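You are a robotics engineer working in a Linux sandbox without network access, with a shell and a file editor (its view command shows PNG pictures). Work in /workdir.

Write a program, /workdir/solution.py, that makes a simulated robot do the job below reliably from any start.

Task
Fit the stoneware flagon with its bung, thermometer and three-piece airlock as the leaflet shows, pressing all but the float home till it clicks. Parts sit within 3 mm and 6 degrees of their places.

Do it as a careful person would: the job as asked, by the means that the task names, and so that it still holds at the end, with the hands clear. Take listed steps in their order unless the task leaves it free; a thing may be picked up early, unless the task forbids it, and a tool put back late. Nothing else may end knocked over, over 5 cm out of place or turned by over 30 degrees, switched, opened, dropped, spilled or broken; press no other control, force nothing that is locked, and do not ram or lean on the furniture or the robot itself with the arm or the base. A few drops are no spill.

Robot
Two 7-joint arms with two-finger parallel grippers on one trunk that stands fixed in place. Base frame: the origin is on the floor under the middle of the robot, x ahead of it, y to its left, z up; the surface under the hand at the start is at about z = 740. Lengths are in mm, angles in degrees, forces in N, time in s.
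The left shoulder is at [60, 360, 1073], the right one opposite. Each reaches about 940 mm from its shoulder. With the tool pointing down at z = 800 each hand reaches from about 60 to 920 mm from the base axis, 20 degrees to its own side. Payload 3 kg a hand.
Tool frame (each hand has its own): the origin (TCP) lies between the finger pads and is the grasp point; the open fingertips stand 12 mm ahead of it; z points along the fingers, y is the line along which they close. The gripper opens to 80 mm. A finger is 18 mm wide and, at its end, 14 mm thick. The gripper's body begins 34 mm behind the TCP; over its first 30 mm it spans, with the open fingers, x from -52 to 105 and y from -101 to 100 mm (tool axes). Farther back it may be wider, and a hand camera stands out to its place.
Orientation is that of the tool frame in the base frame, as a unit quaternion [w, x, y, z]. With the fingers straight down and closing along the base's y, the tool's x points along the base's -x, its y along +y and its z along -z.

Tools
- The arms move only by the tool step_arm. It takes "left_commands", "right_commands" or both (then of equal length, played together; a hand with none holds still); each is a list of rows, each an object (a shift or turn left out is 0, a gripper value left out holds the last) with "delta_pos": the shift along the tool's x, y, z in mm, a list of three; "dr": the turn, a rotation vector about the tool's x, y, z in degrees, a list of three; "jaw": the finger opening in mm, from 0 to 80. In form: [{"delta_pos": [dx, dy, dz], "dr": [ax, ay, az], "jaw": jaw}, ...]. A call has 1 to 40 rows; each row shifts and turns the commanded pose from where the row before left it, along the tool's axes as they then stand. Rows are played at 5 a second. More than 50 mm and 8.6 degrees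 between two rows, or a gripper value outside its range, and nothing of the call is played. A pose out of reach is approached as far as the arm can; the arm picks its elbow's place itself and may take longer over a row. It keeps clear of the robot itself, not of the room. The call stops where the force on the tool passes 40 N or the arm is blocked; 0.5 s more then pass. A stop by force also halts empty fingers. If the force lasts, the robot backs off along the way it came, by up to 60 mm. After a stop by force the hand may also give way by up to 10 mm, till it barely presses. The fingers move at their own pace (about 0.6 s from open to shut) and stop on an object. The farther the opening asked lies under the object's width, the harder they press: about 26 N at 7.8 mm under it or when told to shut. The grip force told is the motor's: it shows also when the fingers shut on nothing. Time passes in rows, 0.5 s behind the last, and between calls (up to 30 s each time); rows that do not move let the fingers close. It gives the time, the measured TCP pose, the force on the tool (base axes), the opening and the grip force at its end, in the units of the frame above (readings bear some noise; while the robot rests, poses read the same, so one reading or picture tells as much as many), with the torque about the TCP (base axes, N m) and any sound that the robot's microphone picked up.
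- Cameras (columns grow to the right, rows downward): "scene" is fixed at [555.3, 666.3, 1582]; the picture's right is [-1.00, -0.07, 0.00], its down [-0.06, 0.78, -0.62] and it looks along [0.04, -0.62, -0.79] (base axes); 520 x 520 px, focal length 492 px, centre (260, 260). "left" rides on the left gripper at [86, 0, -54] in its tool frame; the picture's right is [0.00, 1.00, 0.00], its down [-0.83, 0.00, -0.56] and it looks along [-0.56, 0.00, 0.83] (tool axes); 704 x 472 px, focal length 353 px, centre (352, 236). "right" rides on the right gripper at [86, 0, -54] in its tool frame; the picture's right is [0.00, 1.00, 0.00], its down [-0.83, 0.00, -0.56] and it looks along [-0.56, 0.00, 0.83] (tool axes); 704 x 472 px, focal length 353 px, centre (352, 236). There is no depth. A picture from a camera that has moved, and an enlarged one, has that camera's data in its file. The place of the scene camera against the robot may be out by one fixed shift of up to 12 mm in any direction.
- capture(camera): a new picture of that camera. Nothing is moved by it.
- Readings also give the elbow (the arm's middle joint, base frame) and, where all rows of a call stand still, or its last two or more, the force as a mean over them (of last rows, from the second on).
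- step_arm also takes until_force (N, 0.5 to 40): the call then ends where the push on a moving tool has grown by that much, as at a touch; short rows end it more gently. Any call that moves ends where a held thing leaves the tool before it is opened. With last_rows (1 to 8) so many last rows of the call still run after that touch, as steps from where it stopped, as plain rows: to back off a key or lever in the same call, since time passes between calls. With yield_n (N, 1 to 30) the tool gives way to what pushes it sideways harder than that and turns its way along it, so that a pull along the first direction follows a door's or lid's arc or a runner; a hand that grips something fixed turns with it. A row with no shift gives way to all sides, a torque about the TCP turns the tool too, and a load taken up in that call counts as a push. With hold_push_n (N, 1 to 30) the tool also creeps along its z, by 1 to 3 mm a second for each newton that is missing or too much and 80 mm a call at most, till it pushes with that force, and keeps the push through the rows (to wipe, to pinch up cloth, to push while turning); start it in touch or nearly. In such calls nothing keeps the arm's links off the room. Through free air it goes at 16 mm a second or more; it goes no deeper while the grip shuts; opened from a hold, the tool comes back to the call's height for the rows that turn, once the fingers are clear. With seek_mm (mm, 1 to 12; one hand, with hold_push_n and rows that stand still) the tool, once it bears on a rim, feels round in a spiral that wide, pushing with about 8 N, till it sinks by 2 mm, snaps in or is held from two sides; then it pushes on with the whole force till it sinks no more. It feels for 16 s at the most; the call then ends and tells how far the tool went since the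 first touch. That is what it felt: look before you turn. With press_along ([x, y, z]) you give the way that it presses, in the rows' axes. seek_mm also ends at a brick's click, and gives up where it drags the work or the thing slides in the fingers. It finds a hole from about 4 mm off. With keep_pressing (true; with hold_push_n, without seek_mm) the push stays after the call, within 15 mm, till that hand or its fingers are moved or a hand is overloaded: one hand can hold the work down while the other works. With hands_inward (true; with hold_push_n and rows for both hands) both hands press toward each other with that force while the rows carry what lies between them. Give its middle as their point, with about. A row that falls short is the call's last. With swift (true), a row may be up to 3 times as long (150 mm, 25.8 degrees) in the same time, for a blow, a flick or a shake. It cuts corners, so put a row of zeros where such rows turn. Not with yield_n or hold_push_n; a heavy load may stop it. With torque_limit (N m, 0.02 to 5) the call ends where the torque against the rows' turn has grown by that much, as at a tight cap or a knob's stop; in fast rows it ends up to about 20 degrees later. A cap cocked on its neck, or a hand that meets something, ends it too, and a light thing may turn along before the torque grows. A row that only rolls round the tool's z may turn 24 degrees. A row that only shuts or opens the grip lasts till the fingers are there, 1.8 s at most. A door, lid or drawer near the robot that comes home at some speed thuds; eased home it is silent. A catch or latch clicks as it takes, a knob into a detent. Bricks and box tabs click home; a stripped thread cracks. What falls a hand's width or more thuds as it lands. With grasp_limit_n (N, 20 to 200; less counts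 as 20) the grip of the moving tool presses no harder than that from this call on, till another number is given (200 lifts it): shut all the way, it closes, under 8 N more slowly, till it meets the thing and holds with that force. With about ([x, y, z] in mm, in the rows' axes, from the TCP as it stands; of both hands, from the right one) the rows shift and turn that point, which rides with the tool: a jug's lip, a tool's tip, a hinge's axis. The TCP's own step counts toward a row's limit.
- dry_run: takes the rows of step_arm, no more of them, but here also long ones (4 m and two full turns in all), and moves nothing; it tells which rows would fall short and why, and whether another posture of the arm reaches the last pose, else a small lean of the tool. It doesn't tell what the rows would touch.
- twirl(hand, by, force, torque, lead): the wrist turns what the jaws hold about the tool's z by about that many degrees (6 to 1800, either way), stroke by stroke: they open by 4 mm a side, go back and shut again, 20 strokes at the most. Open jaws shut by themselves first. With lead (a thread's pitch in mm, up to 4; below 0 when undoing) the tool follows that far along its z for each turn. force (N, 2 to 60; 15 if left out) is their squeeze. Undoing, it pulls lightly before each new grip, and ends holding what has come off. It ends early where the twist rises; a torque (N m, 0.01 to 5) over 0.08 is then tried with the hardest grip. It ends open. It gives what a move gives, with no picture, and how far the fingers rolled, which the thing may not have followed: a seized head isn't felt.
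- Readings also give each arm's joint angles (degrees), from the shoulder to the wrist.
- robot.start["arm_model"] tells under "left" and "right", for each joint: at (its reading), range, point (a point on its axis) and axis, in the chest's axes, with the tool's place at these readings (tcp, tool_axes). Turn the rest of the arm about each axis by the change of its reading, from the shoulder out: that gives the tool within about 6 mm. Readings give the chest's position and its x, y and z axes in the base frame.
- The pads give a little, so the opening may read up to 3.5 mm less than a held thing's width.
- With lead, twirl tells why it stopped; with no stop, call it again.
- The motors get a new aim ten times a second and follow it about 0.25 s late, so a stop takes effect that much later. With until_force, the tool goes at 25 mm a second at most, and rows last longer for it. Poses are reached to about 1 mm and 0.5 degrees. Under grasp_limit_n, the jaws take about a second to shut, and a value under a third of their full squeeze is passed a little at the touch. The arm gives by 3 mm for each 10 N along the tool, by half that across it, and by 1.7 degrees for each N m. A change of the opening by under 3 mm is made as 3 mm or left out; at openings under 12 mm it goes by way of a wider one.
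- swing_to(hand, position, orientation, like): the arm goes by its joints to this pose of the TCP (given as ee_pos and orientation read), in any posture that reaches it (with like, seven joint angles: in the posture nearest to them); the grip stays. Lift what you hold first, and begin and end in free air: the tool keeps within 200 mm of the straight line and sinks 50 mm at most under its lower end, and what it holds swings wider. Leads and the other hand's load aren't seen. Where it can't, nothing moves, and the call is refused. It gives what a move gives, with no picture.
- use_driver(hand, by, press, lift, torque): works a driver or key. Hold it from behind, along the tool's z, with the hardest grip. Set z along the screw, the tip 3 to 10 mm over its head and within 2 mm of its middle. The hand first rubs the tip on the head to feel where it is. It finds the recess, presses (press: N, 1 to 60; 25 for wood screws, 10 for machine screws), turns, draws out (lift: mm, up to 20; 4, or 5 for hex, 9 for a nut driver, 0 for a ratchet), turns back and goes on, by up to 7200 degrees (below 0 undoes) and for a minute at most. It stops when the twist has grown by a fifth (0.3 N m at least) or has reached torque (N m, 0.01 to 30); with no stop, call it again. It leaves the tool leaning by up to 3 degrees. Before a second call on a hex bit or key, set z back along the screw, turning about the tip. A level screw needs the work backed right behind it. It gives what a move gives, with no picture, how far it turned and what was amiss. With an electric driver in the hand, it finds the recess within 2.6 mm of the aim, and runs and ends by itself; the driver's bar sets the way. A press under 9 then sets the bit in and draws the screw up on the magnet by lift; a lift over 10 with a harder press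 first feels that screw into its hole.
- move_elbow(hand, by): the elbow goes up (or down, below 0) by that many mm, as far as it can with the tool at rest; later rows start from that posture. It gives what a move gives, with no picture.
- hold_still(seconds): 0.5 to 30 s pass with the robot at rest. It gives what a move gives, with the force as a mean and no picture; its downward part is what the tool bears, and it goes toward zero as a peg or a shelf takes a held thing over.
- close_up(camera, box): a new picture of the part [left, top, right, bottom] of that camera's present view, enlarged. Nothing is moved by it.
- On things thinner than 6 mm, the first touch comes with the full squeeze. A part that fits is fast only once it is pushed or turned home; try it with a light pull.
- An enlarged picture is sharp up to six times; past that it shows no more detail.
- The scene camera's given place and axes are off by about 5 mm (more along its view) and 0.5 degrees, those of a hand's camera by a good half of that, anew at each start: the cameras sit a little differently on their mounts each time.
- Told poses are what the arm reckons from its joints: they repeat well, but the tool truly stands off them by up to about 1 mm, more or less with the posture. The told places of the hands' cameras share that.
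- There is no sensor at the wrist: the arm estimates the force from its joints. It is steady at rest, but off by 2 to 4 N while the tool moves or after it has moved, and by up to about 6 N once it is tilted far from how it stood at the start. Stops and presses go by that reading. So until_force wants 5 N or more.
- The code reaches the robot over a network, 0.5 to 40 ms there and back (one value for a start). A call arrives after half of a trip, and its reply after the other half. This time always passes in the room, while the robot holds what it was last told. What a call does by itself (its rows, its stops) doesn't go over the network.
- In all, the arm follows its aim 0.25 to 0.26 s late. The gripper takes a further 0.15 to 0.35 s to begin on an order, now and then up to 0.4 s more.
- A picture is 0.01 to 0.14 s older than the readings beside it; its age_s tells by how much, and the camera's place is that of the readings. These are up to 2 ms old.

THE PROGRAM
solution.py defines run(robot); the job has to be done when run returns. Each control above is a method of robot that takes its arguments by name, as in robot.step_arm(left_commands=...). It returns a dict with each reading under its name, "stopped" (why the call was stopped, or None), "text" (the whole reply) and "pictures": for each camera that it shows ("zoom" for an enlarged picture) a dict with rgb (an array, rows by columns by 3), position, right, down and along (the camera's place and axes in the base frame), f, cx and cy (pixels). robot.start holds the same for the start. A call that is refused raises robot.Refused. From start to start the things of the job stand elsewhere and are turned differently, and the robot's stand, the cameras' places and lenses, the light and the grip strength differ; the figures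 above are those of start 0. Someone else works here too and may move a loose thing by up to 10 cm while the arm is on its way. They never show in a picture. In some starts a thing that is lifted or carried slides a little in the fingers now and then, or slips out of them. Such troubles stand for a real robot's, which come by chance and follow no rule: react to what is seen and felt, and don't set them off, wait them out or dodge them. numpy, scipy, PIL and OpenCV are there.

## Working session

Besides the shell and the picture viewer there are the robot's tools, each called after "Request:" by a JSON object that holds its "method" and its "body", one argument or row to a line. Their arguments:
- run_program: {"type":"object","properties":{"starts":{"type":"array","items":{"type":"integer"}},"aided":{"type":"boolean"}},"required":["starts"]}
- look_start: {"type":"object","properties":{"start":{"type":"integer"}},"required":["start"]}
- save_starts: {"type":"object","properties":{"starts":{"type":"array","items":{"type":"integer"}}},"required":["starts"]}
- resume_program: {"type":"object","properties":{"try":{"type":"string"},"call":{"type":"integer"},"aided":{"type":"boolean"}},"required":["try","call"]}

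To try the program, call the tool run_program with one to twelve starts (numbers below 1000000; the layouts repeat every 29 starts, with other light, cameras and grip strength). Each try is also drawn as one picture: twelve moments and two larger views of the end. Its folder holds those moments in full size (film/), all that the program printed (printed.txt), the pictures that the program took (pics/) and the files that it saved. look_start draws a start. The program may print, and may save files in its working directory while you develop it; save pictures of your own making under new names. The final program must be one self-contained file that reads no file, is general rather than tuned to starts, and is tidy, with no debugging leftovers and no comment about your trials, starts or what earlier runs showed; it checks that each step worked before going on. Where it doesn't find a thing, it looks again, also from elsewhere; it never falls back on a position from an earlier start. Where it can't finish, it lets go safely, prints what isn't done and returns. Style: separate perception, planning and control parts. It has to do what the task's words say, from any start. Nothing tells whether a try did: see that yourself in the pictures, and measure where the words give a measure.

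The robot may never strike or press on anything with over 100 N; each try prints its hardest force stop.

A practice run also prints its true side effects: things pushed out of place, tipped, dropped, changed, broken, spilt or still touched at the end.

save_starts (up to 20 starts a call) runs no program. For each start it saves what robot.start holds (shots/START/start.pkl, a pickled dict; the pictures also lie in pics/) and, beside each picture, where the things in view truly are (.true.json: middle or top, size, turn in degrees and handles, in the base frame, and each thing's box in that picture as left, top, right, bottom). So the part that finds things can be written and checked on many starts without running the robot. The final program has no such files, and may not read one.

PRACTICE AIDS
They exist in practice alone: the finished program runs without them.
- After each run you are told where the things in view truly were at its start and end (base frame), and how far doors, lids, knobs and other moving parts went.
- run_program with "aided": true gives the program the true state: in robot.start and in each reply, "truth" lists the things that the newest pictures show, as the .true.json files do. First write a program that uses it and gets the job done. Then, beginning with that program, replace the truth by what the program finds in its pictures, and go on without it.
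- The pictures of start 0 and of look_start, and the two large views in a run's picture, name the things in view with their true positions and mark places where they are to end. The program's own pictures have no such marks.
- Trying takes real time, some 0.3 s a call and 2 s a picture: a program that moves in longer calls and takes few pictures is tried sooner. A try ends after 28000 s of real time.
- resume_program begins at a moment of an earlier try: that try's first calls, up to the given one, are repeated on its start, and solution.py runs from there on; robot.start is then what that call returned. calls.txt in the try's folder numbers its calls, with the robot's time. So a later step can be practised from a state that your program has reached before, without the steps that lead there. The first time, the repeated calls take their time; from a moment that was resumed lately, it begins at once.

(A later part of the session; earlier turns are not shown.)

View /workdir/v/m.png

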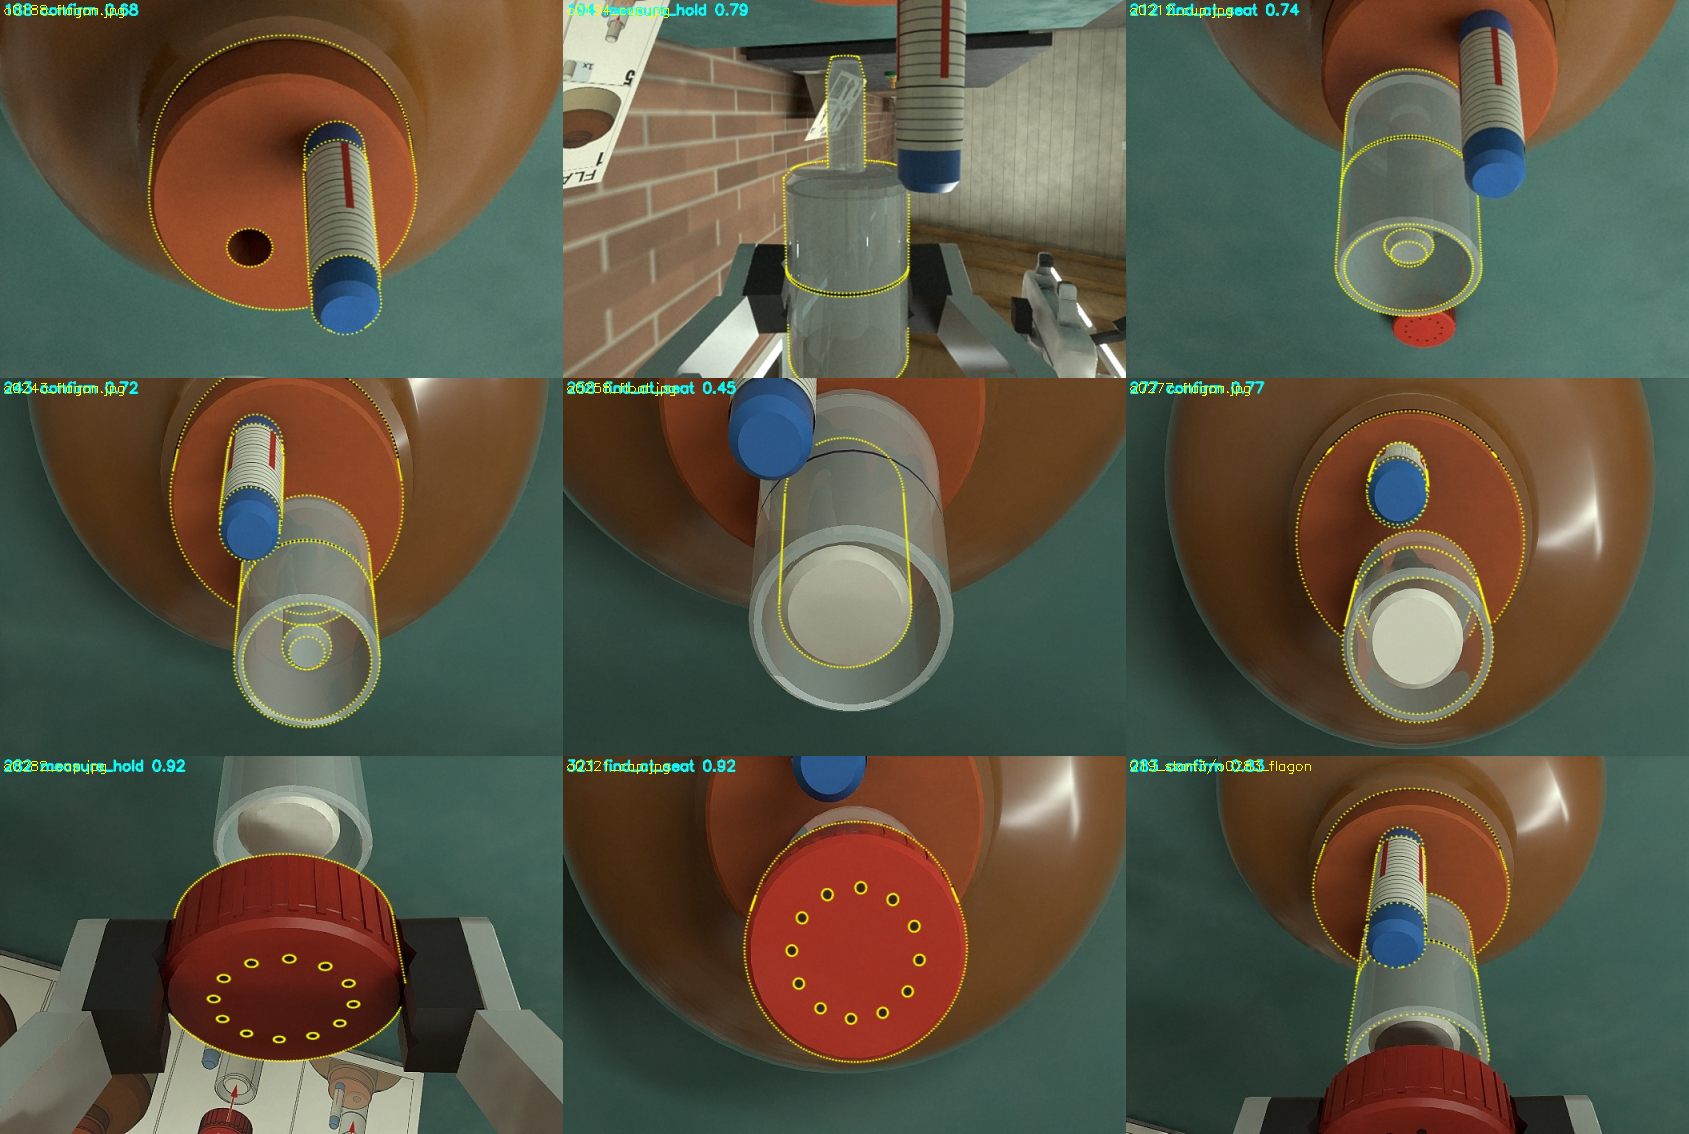

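```bash
cd /workdir && ls && wc -l src/*.py && cat src/10_head.py src/20_shapes.py src/25_link.py
```

```text
__pycache__
dev.py
ed.py
ex1.py
ex2.py
ex3.py
ex4.py
ex5.py
ex6.py
ex7.py
ex8.py
ex9.py
lib0.py
mk.sh
mont.py
pics
resume.pkl
runs
script.py
shots
solution.py
src
start0
t1.py
t10.py
t11.py
t12.py
t13.py
t14.py
t15.py
t16.py
t17.py
t18.py
t19.py
t2.py
t3.py
t4.py
t5.py
t6.py
t7.py
t8.py
t9.py
v
   75 src/10_head.py
  292 src/20_shapes.py
   33 src/25_link.py
  261 src/30_vision.py
  183 src/40_scene.py
  143 src/45_eyes.py
  362 src/50_plan.py
  326 src/60_control.py
  117 src/90_dev.py
 1792 total
"""Fit a stoneware flagon with its bung, thermometer and three-piece airlock.

The file has four parts: the shapes of the things, perception (finding those shapes in the
hand cameras' pictures), planning (reach, clearance and the choice of grasps) and control.
Lengths are in mm, angles in degrees, forces in N.  A pose is a 4 x 4 matrix; a part's own z
runs along its axis, from the end that goes in first.
"""
import copy
import itertools
from collections import namedtuple
from dataclasses import dataclass

import cv2
import numpy as np
from scipy.spatial.transform import Rotation

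X, Y, Z = np.eye(3)
TABLE_Z = 740.0
PAD_Z = 3.0         # the middle of the finger pads, along the tool's z
HANDS = ("left", "right")


def unit(v):
    v = np.asarray(v, float)
    return v / np.maximum(np.linalg.norm(v, axis=-1, keepdims=True), 1e-9)


def make_pose(position=(0, 0, 0), rotation=np.eye(3)):
    pose = np.eye(4)
    pose[:3, :3], pose[:3, 3] = rotation, position
    return pose


def turn(axis, degrees):
    return Rotation.from_rotvec(np.asarray(axis, float) * degrees, degrees=True).as_matrix()


def turn_between(first, second):
    """Rotation vector, in the base frame, that takes one pose's axes to the other's."""
    return Rotation.from_matrix(second[:3, :3] @ first[:3, :3].T).as_rotvec(degrees=True)


def axes_along(z, x_hint=None):
    """Right-handed axes with this z, and x as near to the hint as can be."""
    z = unit(z)
    if x_hint is None:
        x_hint = X if abs(z[0]) < 0.9 else Y
    x = unit(x_hint - z * (z @ x_hint))
    return np.stack([x, np.cross(z, x), z], axis=1)


def heading(degrees):
    return turn(Z, degrees)[:, 0]


def angle(a, b):
    return float(np.degrees(np.arccos(np.clip(unit(a) @ unit(b), -1, 1))))


def carry(pose, points):
    return np.asarray(points, float) @ pose[:3, :3].T + pose[:3, 3]


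def into(pose, points):
    return (np.asarray(points, float) - pose[:3, 3]) @ pose[:3, :3]


def shifted(pose, shift):
    return make_pose(pose[:3, 3] + shift, pose[:3, :3])


def inverse(pose):
    return np.linalg.inv(pose)


# ======================================================================================
# Shapes
# ======================================================================================

# Colour ranges: log brightness, log red/green and log blue/green, with the table as reference.
COLOURS = {
    "table": ((3.3, 5.3), (-0.47, -0.25), (-0.19, -0.04)),
    "white": ((4.0, 6.5), (-0.17, 0.10), (-0.24, 0.04)),
    "clear": ((4.0, 6.5), (-0.20, 0.16), (-0.24, 0.04)),
    "cream": ((3.9, 5.8), (-0.14, 0.10), (-0.40, -0.18)),
    "glaze": ((3.0, 5.3), (0.16, 0.50), (-0.80, -0.25)),
    "wood": ((3.2, 5.3), (0.18, 0.46), (-0.75, -0.42)),
    "rubber": ((2.8, 5.2), (0.56, 0.92), (-0.80, -0.38)),
    "red": ((2.3, 4.9), (0.92, 1.60), (-0.48, -0.05)),
    "blue": ((3.0, 5.4), (-0.90, -0.36), (0.20, 0.75)),
    "pad": ((2.6, 4.45), (-0.12, 0.16), (-0.22, 0.02)),
    "ink": ((2.0, 4.7), (-0.60, 0.10), (-0.05, 0.70)),
    "steel": ((2.0, 6.5), (-0.60, 0.90), (-0.80, 0.40)),
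}
COLOUR_NAMES = list(COLOURS)
COLOUR_RANGES = np.array([COLOURS[name] for name in COLOUR_NAMES], np.float32)

# Points on visible edges, the edge's way there, the side that is not of the colour, and the colour.
Edges = namedtuple("Edges", "points tangents outward colours")


def edge_run(points, tangents, outward, colour):
    points = np.asarray(points, float).reshape(-1, 3)
    return Edges(points, np.broadcast_to(tangents, points.shape), np.broadcast_to(outward, points.shape),
                 np.full(len(points), COLOUR_NAMES.index(colour)))


def straight_run(start, end, outward, colour, spacing):
    start, end = np.asarray(start, float), np.asarray(end, float)
    count = max(1, round(np.linalg.norm(end - start) / spacing))
    along = (np.arange(count)[:, None] + 0.5) / count
    return edge_run(start + along * (end - start), unit(end - start), outward, colour)


def joined(runs):
    return Edges(*(np.concatenate(column) for column in zip(*runs)))


def picked(edges, keep):
    return Edges(*(column[keep] for column in edges))


def placed(edges, pose):
    return Edges(carry(pose, edges.points), edges.tangents @ pose[:3, :3].T, edges.outward @ pose[:3, :3].T,
                 edges.colours)


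def circle(radius, spacing):
    """Radial and tangential unit vectors all round a circle."""
    count = max(12, round(2 * np.pi * radius / spacing))
    phi = 2 * np.pi * np.arange(count) / count
    radial = np.stack([np.cos(phi), np.sin(phi), 0 * phi], axis=1)
    return radial, np.cross(Z, radial)


class Solid:
    spin_period = 0.0   # the least turn about its z that leaves its look unchanged; 0 if that is not searched for

    def members(self, pose):
        return [(self, pose)]

    def openings(self, eye, spacing):
        return []


class Lathe(Solid):
    """A solid of revolution.

    profile: (radius, height, colour of the stretch that starts there), from bottom to top.
    holes: (x, y, z, radius) of round openings in the end faces.
    inside: (radius, height) of rings that are seen through the opening.
    """

    def __init__(self, profile, holes=(), inside=(), spin_period=0.0):
        self.outline = np.array([corner[:2] for corner in profile], float)
        self.colours = [corner[2] for corner in profile[:-1]]
        self.holes, self.inside, self.spin_period = holes, inside, spin_period
        self.ways = unit(np.diff(self.outline, axis=0))
        self.normals = np.stack([self.ways[:, 1], -self.ways[:, 0]], axis=1)
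        self.radius, self.length = self.outline.max(axis=0)
        self.centre = Z * self.length / 2
        self.size = float(np.hypot(self.radius, self.length / 2))

    def hull(self):
        """Points all round the corners of the profile."""
        return np.array([radius * heading(phi) + height * Z for radius, height in self.outline
                         for phi in range(0, 360, 30)])

    def radius_at(self, heights):
        rising = self.outline[:, 1] + 1e-6 * np.arange(len(self.outline))
        return np.interp(heights, rising, self.outline[:, 0], left=-1.0, right=-1.0)

    def contains(self, points, margin=0.0):
        height = points[..., 2]
        within = (height > -margin) & (height < self.length + margin)
        radius = self.radius_at(np.clip(height, 0.01, self.length - 0.01))
        return within & (np.hypot(points[..., 0], points[..., 1]) < radius + margin)

    def distance(self, points):
        """Distance of the points from the surface, below zero inside."""
        flat = np.stack([np.hypot(points[..., 0], points[..., 1]), points[..., 2]], axis=-1)[..., None, :]
        start, span = self.outline[:-1], np.diff(self.outline, axis=0)
        along = np.clip(((flat - start) * span).sum(-1) / (span ** 2).sum(-1), 0, 1)
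        gap = np.linalg.norm(flat - start - along[..., None] * span, axis=-1).min(-1)
        return np.where(self.contains(points), -gap, gap)

    def edges(self, eye, spacing):
        return joined(self._flanks(eye, spacing) + self._rims(eye, spacing))

    def openings(self, eye, spacing):
        """The centre and the edges of each opening that faces the eye."""
        found = []
        for *centre, radius in self.holes:
            if (eye[2] - centre[2]) * (centre[2] - self.centre[2]) <= 0:
                continue
            radial, tangent = circle(radius, min(spacing, radius / 4))
            runs = [edge_run(centre + radius * radial, tangent, -radial, self.colours[-1])]
            for ring_radius, height in self.inside:
                radial, tangent = circle(ring_radius, spacing)
                points = ring_radius * radial + height * Z
                at_mouth = points + (eye - points) * (centre[2] - height) / (eye[2] - height)
                seen = np.linalg.norm(at_mouth - centre, axis=1) < radius - 0.5
                runs.append(edge_run(points[seen], tangent[seen], radial[seen], self.colours[-1]))
            found.append((np.array(centre), joined(runs)))
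        return found

    def _flanks(self, eye, spacing):
        """The lines along which the view grazes each conical stretch."""
        runs, reach, bearing = [], np.hypot(eye[0], eye[1]), np.arctan2(eye[1], eye[0])
        for (r0, z0), (r1, z1), (nr, nz), colour in zip(self.outline, self.outline[1:], self.normals, self.colours):
            if abs(nr) * reach <= abs(r0 * nr + (z0 - eye[2]) * nz) or np.hypot(r1 - r0, z1 - z0) < spacing / 2:
                continue
            offset = np.arccos((r0 * nr + (z0 - eye[2]) * nz) / (nr * reach))
            for phi in (bearing - offset, bearing + offset):
                radial = np.array([np.cos(phi), np.sin(phi), 0.0])
                runs.append(straight_run(r0 * radial + z0 * Z, r1 * radial + z1 * Z, nr * radial + nz * Z,
                                         colour, spacing))
        return runs

    def _rims(self, eye, spacing):
        """The arcs where two stretches meet at the outline or change colour."""
        runs = []
        for k in range(1, len(self.outline) - 1):
            radius, height = self.outline[k]
            radial, tangent = circle(radius, spacing)
            points = radius * radial + height * Z
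            below, above = (n[0] * radial + n[1] * Z for n in self.normals[k - 1:k + 1])
            faces = [((eye - points) * normal).sum(1) > 0 for normal in (below, above)]
            if self.ways[k - 1, 0] * self.ways[k, 1] > self.ways[k - 1, 1] * self.ways[k, 0]:
                for keep, colour in ((faces[0] & ~faces[1], self.colours[k - 1]),
                                     (faces[1] & ~faces[0], self.colours[k])):
                    runs.append(edge_run(points[keep], tangent[keep], unit(below + above)[keep], colour))
            if self.colours[k - 1] != self.colours[k]:
                keep = faces[0] & faces[1]
                upward = self.ways[k, 0] * radial[keep] + self.ways[k, 1] * Z
                marked_below = COLOUR_NAMES.index(self.colours[k - 1]) > COLOUR_NAMES.index(self.colours[k])
                runs.append(edge_run(points[keep], tangent[keep], upward if marked_below else -upward,
                                     self.colours[k - 1] if marked_below else self.colours[k]))
        return runs


class Prism(Solid):
    """A convex polygon in y and z (corners anticlockwise), drawn out to both sides along x."""

    def __init__(self, corners, half_width, colour, seen_face=None):
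        self.corners, self.half_width = np.array(corners, float), half_width
        self.colour, self.seen_face = colour, seen_face
        ways = unit(np.roll(self.corners, -1, axis=0) - self.corners)
        self.normals = np.vstack([np.stack([0 * ways[:, 0], ways[:, 1], -ways[:, 0]], axis=1), X, -X])
        self.levels = np.append((self.normals[:-2, 1:] * self.corners).sum(1), [half_width, half_width])
        self.centre = np.append(0.0, self.corners.mean(axis=0))
        self.size = float(np.hypot(half_width, np.linalg.norm(self.corners - self.centre[1:], axis=1).max()))

    def hull(self):
        return np.array([[x, *corner] for corner in self.corners for x in (-self.half_width, self.half_width)])

    def contains(self, points, margin=0.0):
        return (points @ self.normals.T - self.levels).max(-1) < margin

    def distance(self, points):
        heights = points @ self.normals.T - self.levels
        across, along = heights[..., :-2].max(-1), heights[..., -2:].max(-1)
        return np.where((across > 0) & (along > 0), np.hypot(across, along), np.maximum(across, along))

    def edges(self, eye, spacing):
        count, runs = len(self.corners), []
        facing = self.normals @ eye > self.levels
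        if self.seen_face is not None:
            facing &= np.arange(count + 2) == self.seen_face
        for k, corner in enumerate(self.corners):
            following = self.corners[(k + 1) % count]
            ridges = [((k - 1) % count, k, [-self.half_width, *corner], [self.half_width, *corner]),
                      (k, count, [self.half_width, *corner], [self.half_width, *following]),
                      (k, count + 1, [-self.half_width, *corner], [-self.half_width, *following])]
            for one, other, start, end in ridges:
                if facing[one] != facing[other]:
                    shown = one if facing[one] else other
                    outward = np.cross(np.subtract(end, start), self.normals[shown])
                    outward *= np.sign(outward @ self.normals[one + other - shown])
                    runs.append(straight_run(start, end, unit(outward), self.colour, spacing))
        return joined(runs or [edge_run([], X, X, self.colour)])


class Stack(Solid):
    """Solids that move as one, each given with its pose in the stack's frame."""

    spin_period = 360.0

    def __init__(self, solids):
        self.solids = solids
        self.centre = Z * self.hull()[:, 2].mean()
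        self.size = max(shape.size for shape, _ in solids)

    def members(self, pose):
        return [(shape, pose @ offset) for shape, offset in self.solids]

    def hull(self):
        return np.vstack([carry(offset, shape.hull()) for shape, offset in self.solids])


BIG_HOLE, SMALL_HOLE = -12.0, 17.0      # along the bung's x
SHAPES = {
    "flagon": Lathe([(0, 0, "cream"), (70, 0, "cream"), (74, 4, "cream"), (74, 66, "glaze"), (73.3, 74, "glaze"),
                     (66, 87, "glaze"), (50, 96, "glaze"), (32, 102, "glaze"), (32, 118, "glaze"), (0, 118, None)],
                    holes=[(0, 0, 117.8, 25.8)]),
    "bung": Lathe([(0, 0, "rubber"), (20.8, 0, "rubber"), (23.8, 5, "rubber"), (23.8, 16, "rubber"),
                   (28.5, 16, "rubber"), (28.5, 28.8, "rubber"), (27.3, 30, "rubber"), (0, 30, None)],
                  holes=[(x, 0, z, radius) for x, radius in ((BIG_HOLE, 5.1), (SMALL_HOLE, 2.7)) for z in (0, 30)],
                  spin_period=360.0),
    "thermometer": Lathe([(0, 0, "steel"), (0.6, 0, "steel"), (2.1, 4, "steel"), (2.1, 66, "blue"), (6, 66, "blue"),
                          (6, 72, "white"), (6.35, 72.5, "white"), (6.35, 104.5, "white"), (6, 105, "blue"),
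                          (6, 111, "blue"), (4.5, 113, "blue"), (0, 113, None)]),
    "cup": Lathe([(0, 0, "clear"), (3.4, 0, "clear"), (4.8, 5, "clear"), (4.8, 28, "clear"), (14, 28, "clear"),
                  (16, 30, "clear"), (16, 53.1, "ink"), (16, 53.9, "clear"), (16, 77.7, "clear"), (0, 77.7, None)],
                 holes=[(0, 0, 77.7, 14.1)], inside=[(14, 30), (16, 32), (5.5, 70.5), (4, 73)]),
    "float": Lathe([(0, 0, "white"), (10.5, 0, "white"), (10.5, 36.5, "white"), (9, 38, "white"), (0, 38, None)],
                   holes=[(0, 0, 0, 9.2)]),
    "cap": Lathe([(0, 0, "red"), (18.9, 0, "red"), (19, 12, "red"), (17.7, 13, "red"), (0, 13, None)],
                 holes=[(*10.9 * heading(30 * k)[:2], 13, 0.9) for k in range(12)] + [(0, 0, 0, 16.5)],
                 spin_period=30.0),
    "block": Prism([(-30, 0), (30, 0), (30, 36), (-30, 36)], 65.0, "wood"),
    "leaflet": Prism([(-96, 0), (96, 0), (45, 265)], 210.0, "white", seen_face=2),
}
PARTS = ("bung", "thermometer", "cup", "float", "cap")
FINGER = (Prism([(0, -5.5), (14.3, -5.5), (14.3, 11), (0, 11)], 8.75, "pad"),
          Prism([(8, -34), (27, -34), (16, -5.5), (8, -5.5)], 10.0, "white"))


@dataclass(frozen=True)
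class Looks:
    """How a thing is searched for."""
    mark: tuple         # a point of it ...
    colour: str         # ... that shows this colour from all sides
    rests: tuple        # the leans of its axis at which it can rest on the table
    grain: float        # step of the search
    good: float = 0.55  # share of its edges that a true fit finds


LOOKS = {
    "leaflet": Looks((0, -70, 50), "white", (0,), 12.0, 0.3),
    "flagon": Looks((0, 0, 85), "glaze", (0,), 7.0, 0.3),
    "block": Looks((0, 0, 18), "wood", (0,), 5.0),
    "bung": Looks((0, 0, 20), "rubber", (0, 180, 72), 3.5),
    "cap": Looks((0, 0, 7), "red", (0, 180, 90), 3.0),
    "thermometer": Looks((0, 0, 109), "blue", (0, 87), 2.0, 0.5),
    "cup": Looks((0, 0, 42), "clear", (90, 180), 3.0),
    "float": Looks((0, 0, 19), "white", (0, 90, 180), 2.5),
}


@dataclass(frozen=True)
class Fitting:
    """Where a part belongs and how it is handled."""
    host: str           # the thing that takes it
    seat: tuple         # its origin in the host's frame when it is home
    depth: float        # how far it goes in
    finger_stop: float  # the fingertips stay above this height on it
    clicks: bool = True


FITTINGS = {
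    "bung": Fitting("flagon", (0, 0, 102), 16, 17.5),
    "thermometer": Fitting("bung", (SMALL_HOLE, 0, -36), 66, 80),
    "cup": Fitting("bung", (BIG_HOLE, 0, 2), 28, 47),
    "float": Fitting("cup", (0, 0, 37), 41, 23, clicks=False),
    "cap": Fitting("cup", (0, 0, 67), 11, 1.5),
}


class Link:
    """The robot and its latest readings."""

    def __init__(self, robot):
        self.robot, self.reading = robot, dict(robot.start)
        self.clicks = 0

    def call(self, control, **arguments):
        reply = getattr(self.robot, control)(**arguments)
        self.reading.update(reply)
        self.clicks += any(line.startswith("heard") and "snap" in line for line in reply["text"].splitlines())
        return reply

    def tool(self, hand):
        return make_pose(self.reading[f"{hand}_ee_pos"],
                         Rotation.from_quat(np.roll(self.reading[f"{hand}_orientation"], -1)).as_matrix())

    def opening(self, hand):
        return self.reading[f"{hand}_grip_width"]

    def force(self, hand):
        return np.array(self.reading[f"{hand}_contact_force"])

    def wrist_turn(self, hand):
        return self.reading[f"{hand}_joint angles"][6]

    def shoulder(self, hand):
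        chest = make_pose(self.reading["chest position"], np.transpose(self.reading["chest axes"]))
        return carry(chest, self.reading["arm_model"][hand]["point"][0])
```

```bash
cd /workdir && cat src/30_vision.py src/40_scene.py
```

```text
# ======================================================================================
# Perception
# ======================================================================================

TABLE_RGB = np.array([62, 92, 82], np.float32)
COLOUR_SLACK = np.array([0.3, 0.07, 0.07], np.float32)

# A fitted pose, the share of its edge points that were found where they belong, and how many it has in view.
Fit = namedtuple("Fit", "pose share count")


def support(fit):
    return fit.count * (fit.share - 0.3)


def colour_features(rgb):
    logs = np.log(rgb + 6)
    return np.stack([logs[..., 1], logs[..., 0] - logs[..., 1], logs[..., 2] - logs[..., 1]], axis=-1)


def likeness(features, ranges):
    """1 within a colour's ranges, falling to 0 outside them."""
    beyond = np.maximum(ranges[..., 0] - features, features - ranges[..., 1])
    return np.exp(-((np.maximum(beyond, 0) / COLOUR_SLACK) ** 2).sum(-1))


def contrast(first, second):
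    """How clearly two colours differ, from 0 to 1; a change of light counts less than one of hue."""
    gap = np.linalg.norm((first - second) * np.array([0.55, 1, 1], np.float32), axis=-1)
    return np.clip((gap - 0.03) / 0.15, 0, 1)


def table_gains(rgb):
    """Channel gains that bring the table, the commonest colour in view, to its reference."""
    pixels = cv2.resize(rgb, None, fx=0.125, fy=0.125, interpolation=cv2.INTER_AREA).reshape(-1, 3).astype(np.float32)
    green = pixels[pixels[:, 1] > 1.12 * pixels[:, 0]]
    return TABLE_RGB / np.median(green if len(green) > 50 else pixels, axis=0)


class View:
    """A picture, the pose of its camera, and what of the robot stands in its way."""

    def __init__(self, picture, pose, gains, screens=(), hand=None):
        self.rgb = picture["rgb"].astype(np.float32) * gains
        self.pose, self.eye, self.screens, self.hand = pose, pose[:3, 3], list(screens), hand
        self.focal = picture["f"]
        self.centre = np.array([picture["cx"], picture["cy"]]) - 0.5
        self.size = np.array(self.rgb.shape[1::-1])
        self._blurred = {}

    def project(self, points):
        local = into(self.pose, points)
        return self.centre + self.focal * local[..., :2] / np.maximum(local[..., 2:], 1.0)

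    def unsquash(self, tool, opening, width):
        """From now on, take shapes as squashed from this width to the opening of the fingers."""
        squash = min(1.0, (opening + 1) / width)
        to_camera = inverse(self.pose) @ tool @ np.diag([1, squash, 1, 1]) @ inverse(tool)
        self.pose = make_pose(inverse(to_camera)[:3, 3], to_camera[:3, :3].T)
        self.eye, self.screens = self.pose[:3, 3], finger_solids(tool, opening / squash)

    def pixels_per_mm(self, point):
        return self.focal / max(into(self.pose, point)[2], 1.0)

    def in_frame(self, pixels, border=2):
        return ((pixels > border) & (pixels < self.size - 1 - border)).all(-1)

    def on_level(self, pixels, height):
        """Where the rays through these pixels meet a level plane; NaN where they do not."""
        flat = (np.asarray(pixels, float) - self.centre) / self.focal
        rays = np.concatenate([flat, np.ones_like(flat[..., :1])], axis=-1) @ self.pose[:3, :3].T
        return self.eye + rays * (height - self.eye[2]) / np.where(rays[..., 2:] < -0.05, rays[..., 2:], np.nan)

    def blurred(self, sigma):
        sigma = 0.7 * 1.5 ** round(np.log(max(sigma, 0.7) / 0.7) / np.log(1.5))
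        if sigma not in self._blurred:
            self._blurred[sigma] = cv2.GaussianBlur(self.rgb, (0, 0), sigma)
        return self._blurred[sigma]

    def colours_at(self, pixels, sigma):
        flat = pixels.reshape(-1, 2).astype(np.float32)
        padded = np.zeros((-(-len(flat) // 1024) * 1024, 2), np.float32)
        padded[:len(flat)] = flat
        found = cv2.remap(self.blurred(sigma), padded.reshape(-1, 1024, 2), None, cv2.INTER_LINEAR,
                          borderMode=cv2.BORDER_REPLICATE)
        return found.reshape(-1, 3)[:len(flat)].reshape(*pixels.shape[:-1], 3)

    def colour_map(self, colour):
        return likeness(colour_features(self.blurred(1.0)), COLOUR_RANGES[COLOUR_NAMES.index(colour)])


def hidden(eye, points, solids, margin=0.5):
    """Which of the points lie behind one of the solids, given as (shape, pose), from the eye."""
    blocked = np.zeros(len(points), bool)
    length = np.linalg.norm(eye - points, axis=1, keepdims=True)
    ways = (eye - points) / length
    for shape, pose in solids:
        size = shape.size + margin
        middle = carry(pose, shape.centre) - points
        nearest = (middle * ways).sum(1, keepdims=True)
        near = ~blocked & ((middle ** 2).sum(1) - nearest[:, 0] ** 2 < size ** 2)
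        if near.any():
            steps = np.clip(nearest[near] + size * np.linspace(-1, 1, 41), 1.5 + 2 * abs(margin), length[near])
            probes = points[near, None] + steps[..., None] * ways[near, None]
            blocked[near] = shape.contains(into(pose, probes), margin).any(1)
    return blocked


def outline(view, shape, pose, spacing):
    """The edges that a single solid does not hide itself, in the base frame."""
    eye = into(pose, view.eye)
    edges = shape.edges(eye, spacing)
    return placed(picked(edges, ~hidden(eye, edges.points, [(shape, np.eye(4))], margin=-0.25)), pose)


def seen_edges(view, shape, pose, spacing, others=(), with_openings=True):
    """The shape's edges that the view should show, in the base frame."""
    members, runs = shape.members(pose), []
    for member, where in members:
        openings = member.openings(into(where, view.eye), spacing) if with_openings else []
        edges = joined([outline(view, member, where, spacing)] + [placed(rim, where) for _, rim in openings])
        screens = list(others) + [solid for solid in members if solid[0] is not member]
        runs.append(picked(edges, ~hidden(view.eye, edges.points, screens)))
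    return joined(runs)


def picture_normals(view, edges):
    """The edges' pixels, and unit vectors across them that point outward."""
    pixels = view.project(edges.points)
    along = view.project(edges.points + 0.01 * edges.tangents) - pixels
    normals = unit(np.stack([along[:, 1], -along[:, 0]], axis=1))
    outward = view.project(edges.points + 0.01 * edges.outward) - pixels
    return pixels, normals * np.where((normals * outward).sum(1, keepdims=True) < 0, -1, 1)


def edge_evidence(inner, outer, colours):
    """How much two colours look like the inside and the outside of an edge."""
    ranges = COLOUR_RANGES[colours]
    own = likeness(inner, ranges)
    return own * contrast(inner, outer) * (1 - 0.5 * likeness(outer, ranges))


def shifted_evidence(view, edges, shifts, grain):
    """For each shift and each edge point: the evidence for it, and whether it lies in the picture."""
    across = max(1.5, grain * view.pixels_per_mm(edges.points.mean(axis=0)))
    normals = picture_normals(view, edges)[1]
    pixels = view.project(edges.points + shifts[:, None])
    inner, outer = (colour_features(view.colours_at(pixels + side * across * normals, across / 2))
                    for side in (-1, 1))
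    shown = view.in_frame(pixels)
    return edge_evidence(inner, outer, edges.colours) * shown, shown


def match_scores(view, shape, pose, shifts, grain, others=(), with_openings=False):
    """How well the picture bears out the shape at the pose, moved by each of the shifts (0 to 1)."""
    edges = seen_edges(view, shape, pose, max(grain, shape.size / 8), with_openings=with_openings)
    edges = picked(edges, ~np.isin(edges.colours, [COLOUR_NAMES.index("ink"), COLOUR_NAMES.index("steel")]))
    if len(edges.points) < 6:
        return np.zeros(len(shifts))
    evidence, shown = shifted_evidence(view, edges, shifts, grain)
    free = ~hidden(view.eye, edges.points, others)
    return (evidence * free).sum(1) / np.maximum((shown & free).sum(1), 0.7 * len(edges.points))


def locate_edges(view, edges, reach):
    """Search the picture across each edge, up to reach pixels: offsets found and their evidence."""
    pixels, normals = picture_normals(view, edges)
    step = max(0.6, reach / 10)
    offsets = step * np.arange(-14, 15)
    sideways = normals[:, None, ::-1] * [1, -1] * 1.5 * step
    line = pixels[:, None] + offsets[:, None] * normals[:, None]
    rgb = np.mean([view.colours_at(line + k * sideways, step) for k in (-1, 0, 1)], axis=0)
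    features = colour_features(rgb)
    slope = np.linalg.norm(rgb[:, 2:] - rgb[:, :-2], axis=-1)
    before, here, after = slope[:, 2:-4], slope[:, 3:-3], slope[:, 4:-2]
    evidence = edge_evidence(features[:, :-8], features[:, 8:], edges.colours[:, None])
    evidence = evidence * ((here >= before) & (here > after)) * view.in_frame(line[:, 4:-4], 3 * step)
    merit = evidence * np.sqrt(here / (here.max(1, keepdims=True) + 1e-6)) * np.exp(-(offsets[4:-4] / reach) ** 2)
    best = (np.arange(len(pixels)), merit.argmax(1))
    curvature = np.minimum(before[best] - 2 * here[best] + after[best], -1e-6)
    found = offsets[4:-4][best[1]] + step * np.clip(0.5 * (before[best] - after[best]) / curvature, -0.5, 0.5)
    return pixels, normals, found, evidence[best]


def nudged(pose, pivot, change):
    """The pose shifted by change[:3] and turned about the pivot by the rotation vector change[3:]."""
    rotation = turn(change[3:], 1.0)
    return make_pose(pivot + rotation @ (pose[:3, 3] - pivot) + change[:3], rotation @ pose[:3, :3])


def fit_pose(views, edges_of, guess, pivot, doubt, reaches, axes=np.eye(3)):
    """Move a pose till its edges lie on those in the pictures.

    edges_of(view, pose) gives the edges; doubt is how far the guess may be out along and about
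    the axes; reaches are the search widths in mm, coarse to fine.
    """
    basis = np.kron(np.eye(2), axes)
    firmness = basis @ np.diag(1 / np.square(doubt)) @ basis.T
    pose, change, share = guess, np.zeros(6), 0.0
    for reach in reaches:
        slopes, gaps, weights, limits = [], [], [], []
        for view in views:
            edges = edges_of(view, pose)
            edges = picked(edges, view.in_frame(view.project(edges.points), 4))
            if len(edges.points) == 0:
                continue
            scale = view.pixels_per_mm(edges.points.mean(axis=0))
            pixels, normals, found, evidence = locate_edges(view, edges, max(3.0, reach * scale))
            moves = [np.broadcast_to(way, edges.points.shape) for way in np.eye(3)]
            moves += [np.radians(np.cross(way, edges.points - pivot - change[:3])) for way in np.eye(3)]
            slopes.append(np.stack([((view.project(edges.points + 0.01 * move) - pixels) * normals).sum(1)
                                    for move in moves], axis=1) / (0.01 * scale))
            gaps.append(found / scale)
            weights.append(evidence)
            limits.append(np.full(len(found), max(0.3, 1.2 / scale)))
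        if sum(map(len, gaps)) < 12:
            return Fit(pose, 0.0, 0)
        slopes, gaps, weights, limits = map(np.concatenate, (slopes, gaps, weights, limits))
        step = np.zeros(6)
        for width in np.geomspace(reach, max(reach / 5, 0.1), 5):
            trust = weights / (1 + ((gaps - slopes @ step) / width) ** 2) ** 2 / max(reach / 3, 0.3) ** 2
            step = np.linalg.solve(slopes.T @ (slopes * trust[:, None]) + firmness,
                                   slopes.T @ (trust * gaps) - firmness @ change)
        change += step
        pose = nudged(guess, pivot, change)
        share = float(np.mean((weights > 0.15) & (np.abs(gaps - slopes @ step) < limits)))
    return Fit(pose, share, len(gaps))


def best_spin(view, shape, pose, spacing):
    """The pose turned about its z so that the holes and the parts that stand off the axis match best."""
    spins = np.linspace(0, shape.spin_period, 1 + round(shape.spin_period / 2.5))[:-1]
    poses = [pose @ make_pose(rotation=turn(Z, spin)) for spin in spins]
    marks, scores = [], np.zeros(len(poses))
    for member, where in shape.members(pose):
        marks.append((where[:3, 3], outline(view, member, where, spacing)))
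        marks += [(carry(where, centre), placed(rim, where))
                  for centre, rim in member.openings(into(where, view.eye), spacing)]
    for centre, edges in marks:
        if np.hypot(*into(pose, centre)[:2]) > 1 and len(edges.points):
            shifts = np.array([carry(spun, into(pose, centre)) for spun in poses]) - centre
            scores += shifted_evidence(view, edges, shifts, 0.8)[0].sum(1)
    as_before = np.minimum(spins, shape.spin_period - spins) < 8
    return poses[int(np.argmax(scores * (1 + 0.3 * as_before)))]


def fit_shape(view, shape, guess, doubt, others=(), reach=4.0, axes=np.eye(3)):
    """Fit a shape to one picture: coarsely first, then turned to its best spin and with all its detail."""
    others = list(others) + view.screens
    spacing = max(shape.size / 30, 2.5 / view.pixels_per_mm(carry(guess, shape.centre)))

    def fit(pose, reaches, with_openings):
        return fit_pose([view], lambda v, p: seen_edges(v, shape, p, spacing, others, with_openings), pose,
                        carry(pose, shape.centre), doubt, reaches, axes)

    pose = fit(guess, np.geomspace(reach, 1.0, 4), not shape.spin_period).pose
    if shape.spin_period:
        pose = best_spin(view, shape, pose, spacing)
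    return fit(pose, (1.5, 0.8, 0.5, 0.5), True)


def finger_solids(tool, opening):
    return [(piece, tool @ make_pose(rotation=turn(Z, side)) @ make_pose(Y * opening / 2))
            for piece in FINGER for side in (0, 180)]


def finger_edges(opening):
    """The sharp edges of the two pads as the hand's camera sees them, in the tool frame."""
    runs = []
    for side in (-1, 1):
        for start, end, outward, colour in (((8.75, 9.4, -4), (8.75, 9.4, 7), side * Y, "pad"),
                                            ((8.75, 14.25, -4), (8.75, 14.25, 7), side * Y, "white"),
                                            ((8.75, 2.5, 9.65), (8.75, 8, 9.65), Z, "pad"),
                                            ((-8.75, 3, -5.45), (-8.75, 7, -5.45), -X, "pad")):
            ends = (np.array([start, end]) + Y * opening / 2) * [1, side, 1]
            runs.append(straight_run(*ends, outward, colour, 0.35))
    return joined(runs)


def resting_pose(name, lean, yaw):
    """A thing at rest on the table, with its mark above the origin."""
    rotation = turn(Z, yaw) @ turn(Y, lean)
    position = -rotation @ LOOKS[name].mark
    position[2] = TABLE_Z - (SHAPES[name].hull() @ rotation[2]).min()
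    if name == "thermometer" and lean == 0:
        position[2] += 4        # it stands in a blind hole of the block
    return make_pose(position, rotation)


def middle(name, pose):
    return carry(pose, SHAPES[name].centre)


class Scene:
    """What is known of the table top: the poses of the things, and the walls behind and beside it."""

    WALL_WAYS = np.array([heading(degrees) for degrees in range(-85, 16, 5)])

    def __init__(self):
        self.poses = {}     # of the things that no hand holds
        self.lost = {}      # where things that are being searched for were last seen
        self.grips = {}     # hand: (part, its pose in the tool frame)
        self.fitted = []    # the parts that are home
        self.hole_line = X  # from the fitted bung's big hole to its small one
        self.wall_levels = np.full(len(self.WALL_WAYS), -np.inf)

    def solids(self, but=()):
        return [(SHAPES[name], pose) for name, pose in self.poses.items() if name not in but]

    def obstacles(self):
        return self.solids() + [(SHAPES[name], pose) for name, pose in self.lost.items()]

    def holder(self, name):
        return next((hand for hand, grip in self.grips.items() if grip[0] == name), None)

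    def missing(self):
        return [name for name in LOOKS if name not in self.poses and name not in self.fitted and not self.holder(name)]

    def group(self, name):
        """The things that move with this one."""
        return [name] + (self.fitted if name == "flagon" else [])

    def assembly(self):
        return Stack([(SHAPES[name], inverse(self.poses["flagon"]) @ self.poses[name]) for name in self.fitted])

    def forget(self, name):
        self.lost.update({member: self.poses.pop(member) for member in self.group(name) if member in self.poses})

    def place(self, name, pose):
        if name == "flagon":
            pose = make_pose([*pose[:2, 3], TABLE_Z], axes_along(Z, self.hole_line))
        for member in self.group(name):
            self.poses[member] = pose if member == name else self.seat(member)
            self.lost.pop(member, None)

    def turn_holes(self, hole_line):
        self.hole_line = hole_line
        self.place("flagon", self.poses["flagon"])

    def off_seat(self, name):
        """How far a part stands beside its seat and above it, and how far it leans."""
        pose = self.poses[name]
        offset = middle(name, pose) - middle(name, self.seat(name))
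        return float(np.hypot(*offset[:2])), float(offset[2]), angle(pose[:3, 2], Z)

    def seat(self, name):
        fitting = FITTINGS[name]
        return self.poses[fitting.host] @ make_pose(fitting.seat)

    def entrance(self, name):
        return carry(self.seat(name), Z * FITTINGS[name].depth)

    def top(self):
        """The height of the tallest thing but the leaflet."""
        return max([TABLE_Z + SHAPES["flagon"].length]
                   + [carry(pose, shape.hull())[:, 2].max() for shape, pose in self.obstacles()
                      if shape is not SHAPES["leaflet"]])

    def wall_gap(self, points):
        return (self.wall_levels - points @ self.WALL_WAYS.T).min(-1)

    def widen_table(self, view):
        """The walls stand no nearer than the farthest table top in the picture."""
        green = cv2.erode((view.colour_map("table") > 0.5).astype(np.uint8), np.ones((5, 5)))
        count, labels = cv2.connectedComponents(green)
        if count > 1:
            rows, columns = np.nonzero(labels == 1 + np.bincount(labels[labels > 0] - 1).argmax())
            points = view.on_level(np.stack([columns, rows], axis=1)[::7], TABLE_Z)
            self.wall_levels = np.fmax(self.wall_levels, np.nanmax(points @ self.WALL_WAYS.T, axis=0))

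    def marked_spots(self, view, name, height):
        """Clusters of places at this height where the picture shows the thing's colour and nothing known."""
        looks = LOOKS[name]
        grid = np.stack(np.meshgrid(np.arange(150, 1200, looks.grain), np.arange(-850, 850, looks.grain),
                                    [height], indexing="ij"), axis=-1)[:, :, 0]
        pixels = view.project(grid)
        marked = view.in_frame(pixels)
        columns, rows = np.round(pixels[marked]).astype(int).T
        marked[marked] = cv2.dilate(view.colour_map(looks.colour), np.ones((3, 3)))[rows, columns] > 0.5
        marked[marked] = self.wall_gap(grid[marked]) > 0
        marked[marked] = ~hidden(view.eye, grid[marked], self.solids(but=self.group(name)) + view.screens, 2.0)
        count, labels = cv2.connectedComponents(cv2.dilate(marked.astype(np.uint8), np.ones((3, 3))))
        clusters = sorted((grid[marked & (labels == label)] for label in range(1, count)), key=len, reverse=True)
        return [cluster[::1 + len(cluster) // 700] for cluster in clusters[:8]]

    def candidates(self, view, name):
        """Poses at which the picture may show the thing, best first, each with its score."""
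        shape, looks, found = SHAPES[name], LOOKS[name], []
        others = self.solids(but=[name]) + view.screens
        for lean in looks.rests:
            round_from_above = isinstance(shape, Lathe) and lean % 180 == 0
            poses = [resting_pose(name, lean, yaw) for yaw in ([0] if round_from_above else range(0, 360, 8))]
            for spots in self.marked_spots(view, name, carry(poses[0], looks.mark)[2]):
                centre = spots.mean(axis=0)
                tried = [shifted(pose, centre * [1, 1, 0]) for pose in poses]
                scores = np.array([match_scores(view, shape, pose, spots - centre, looks.grain, others)
                                   for pose in tried])
                k, spot = np.unravel_index(scores.argmax(), scores.shape)
                found.append((scores[k, spot], shifted(tried[k], spots[spot] - centre)))
        return sorted(found, key=lambda pair: -pair[0])

    def is_gone(self, view, name):
        """Whether the picture shows the thing's place well, but not the thing."""
        shape, pose, others = SHAPES[name], self.poses[name], self.solids(but=[name]) + view.screens
        points = shape.edges(into(pose, view.eye), shape.size / 8).points
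        points = carry(pose, points)
        if len(points) < 6 or np.mean(view.in_frame(view.project(points)) & ~hidden(view.eye, points, others)) < 0.5:
            return False
        shifts = LOOKS[name].grain * np.array([0 * X, X, -X, Y, -Y])
        return match_scores(view, shape, pose, shifts, LOOKS[name].grain, others).max() < 0.15


def fit_resting(view, name, guess, others):
    """Fit a thing that rests on the table or is home in its seat: its height is known."""
    lean = 3.0 if name == "thermometer" or abs(guess[2, 2]) < 0.9 else 0.05
    return fit_shape(view, SHAPES[name], guess, (8, 8, 0.05 + lean / 3, lean, lean, 10), others,
                     reach=1.5 * LOOKS[name].grain)


def fit_either_way(view, name, guess, others):
    """As fit_resting, but the float, whose ends look alike, is also tried end for end."""
    guesses = [guess]
    if name == "float":
        guesses.append(guess @ make_pose(Z * SHAPES[name].length, turn(X, 180)))
    return max((fit_resting(view, name, pose, others) for pose in guesses), key=support)


def fit_held(view, name, tool, expected, others):
    """Fit a part between the pads, where it may have slid and swung about the line of the grip."""
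    shape, closing, pad = SHAPES[name], tool[:3, 1], carry(tool, Z * PAD_Z)
    slides = np.arange(-24, 25, 2.0)
    shifts = np.array([[x, 0, z] for x in slides for z in slides]) @ tool[:3, :3].T
    guesses = []
    for swing in range(-84, 85, 6):
        pose = nudged(expected, pad, np.append(np.zeros(3), swing * closing))
        scores = match_scores(view, shape, pose, shifts, 1.5, others + view.screens, not shape.spin_period)
        guesses.append((scores.max(), shifted(pose, shifts[scores.argmax()])))
    guesses.sort(key=lambda pair: -pair[0])
    fits = [fit_shape(view, shape, pose, (0.5, 4, 4, 8, 1.5, 8), others, 3.0, axes_along(pose[:3, 2], closing))
            for pose in [expected] + [pose for _, pose in guesses[:6]]]
    best = max(fits, key=support)
    return best if support(best) > support(fits[0]) + 0.05 * best.count else fits[0]
```

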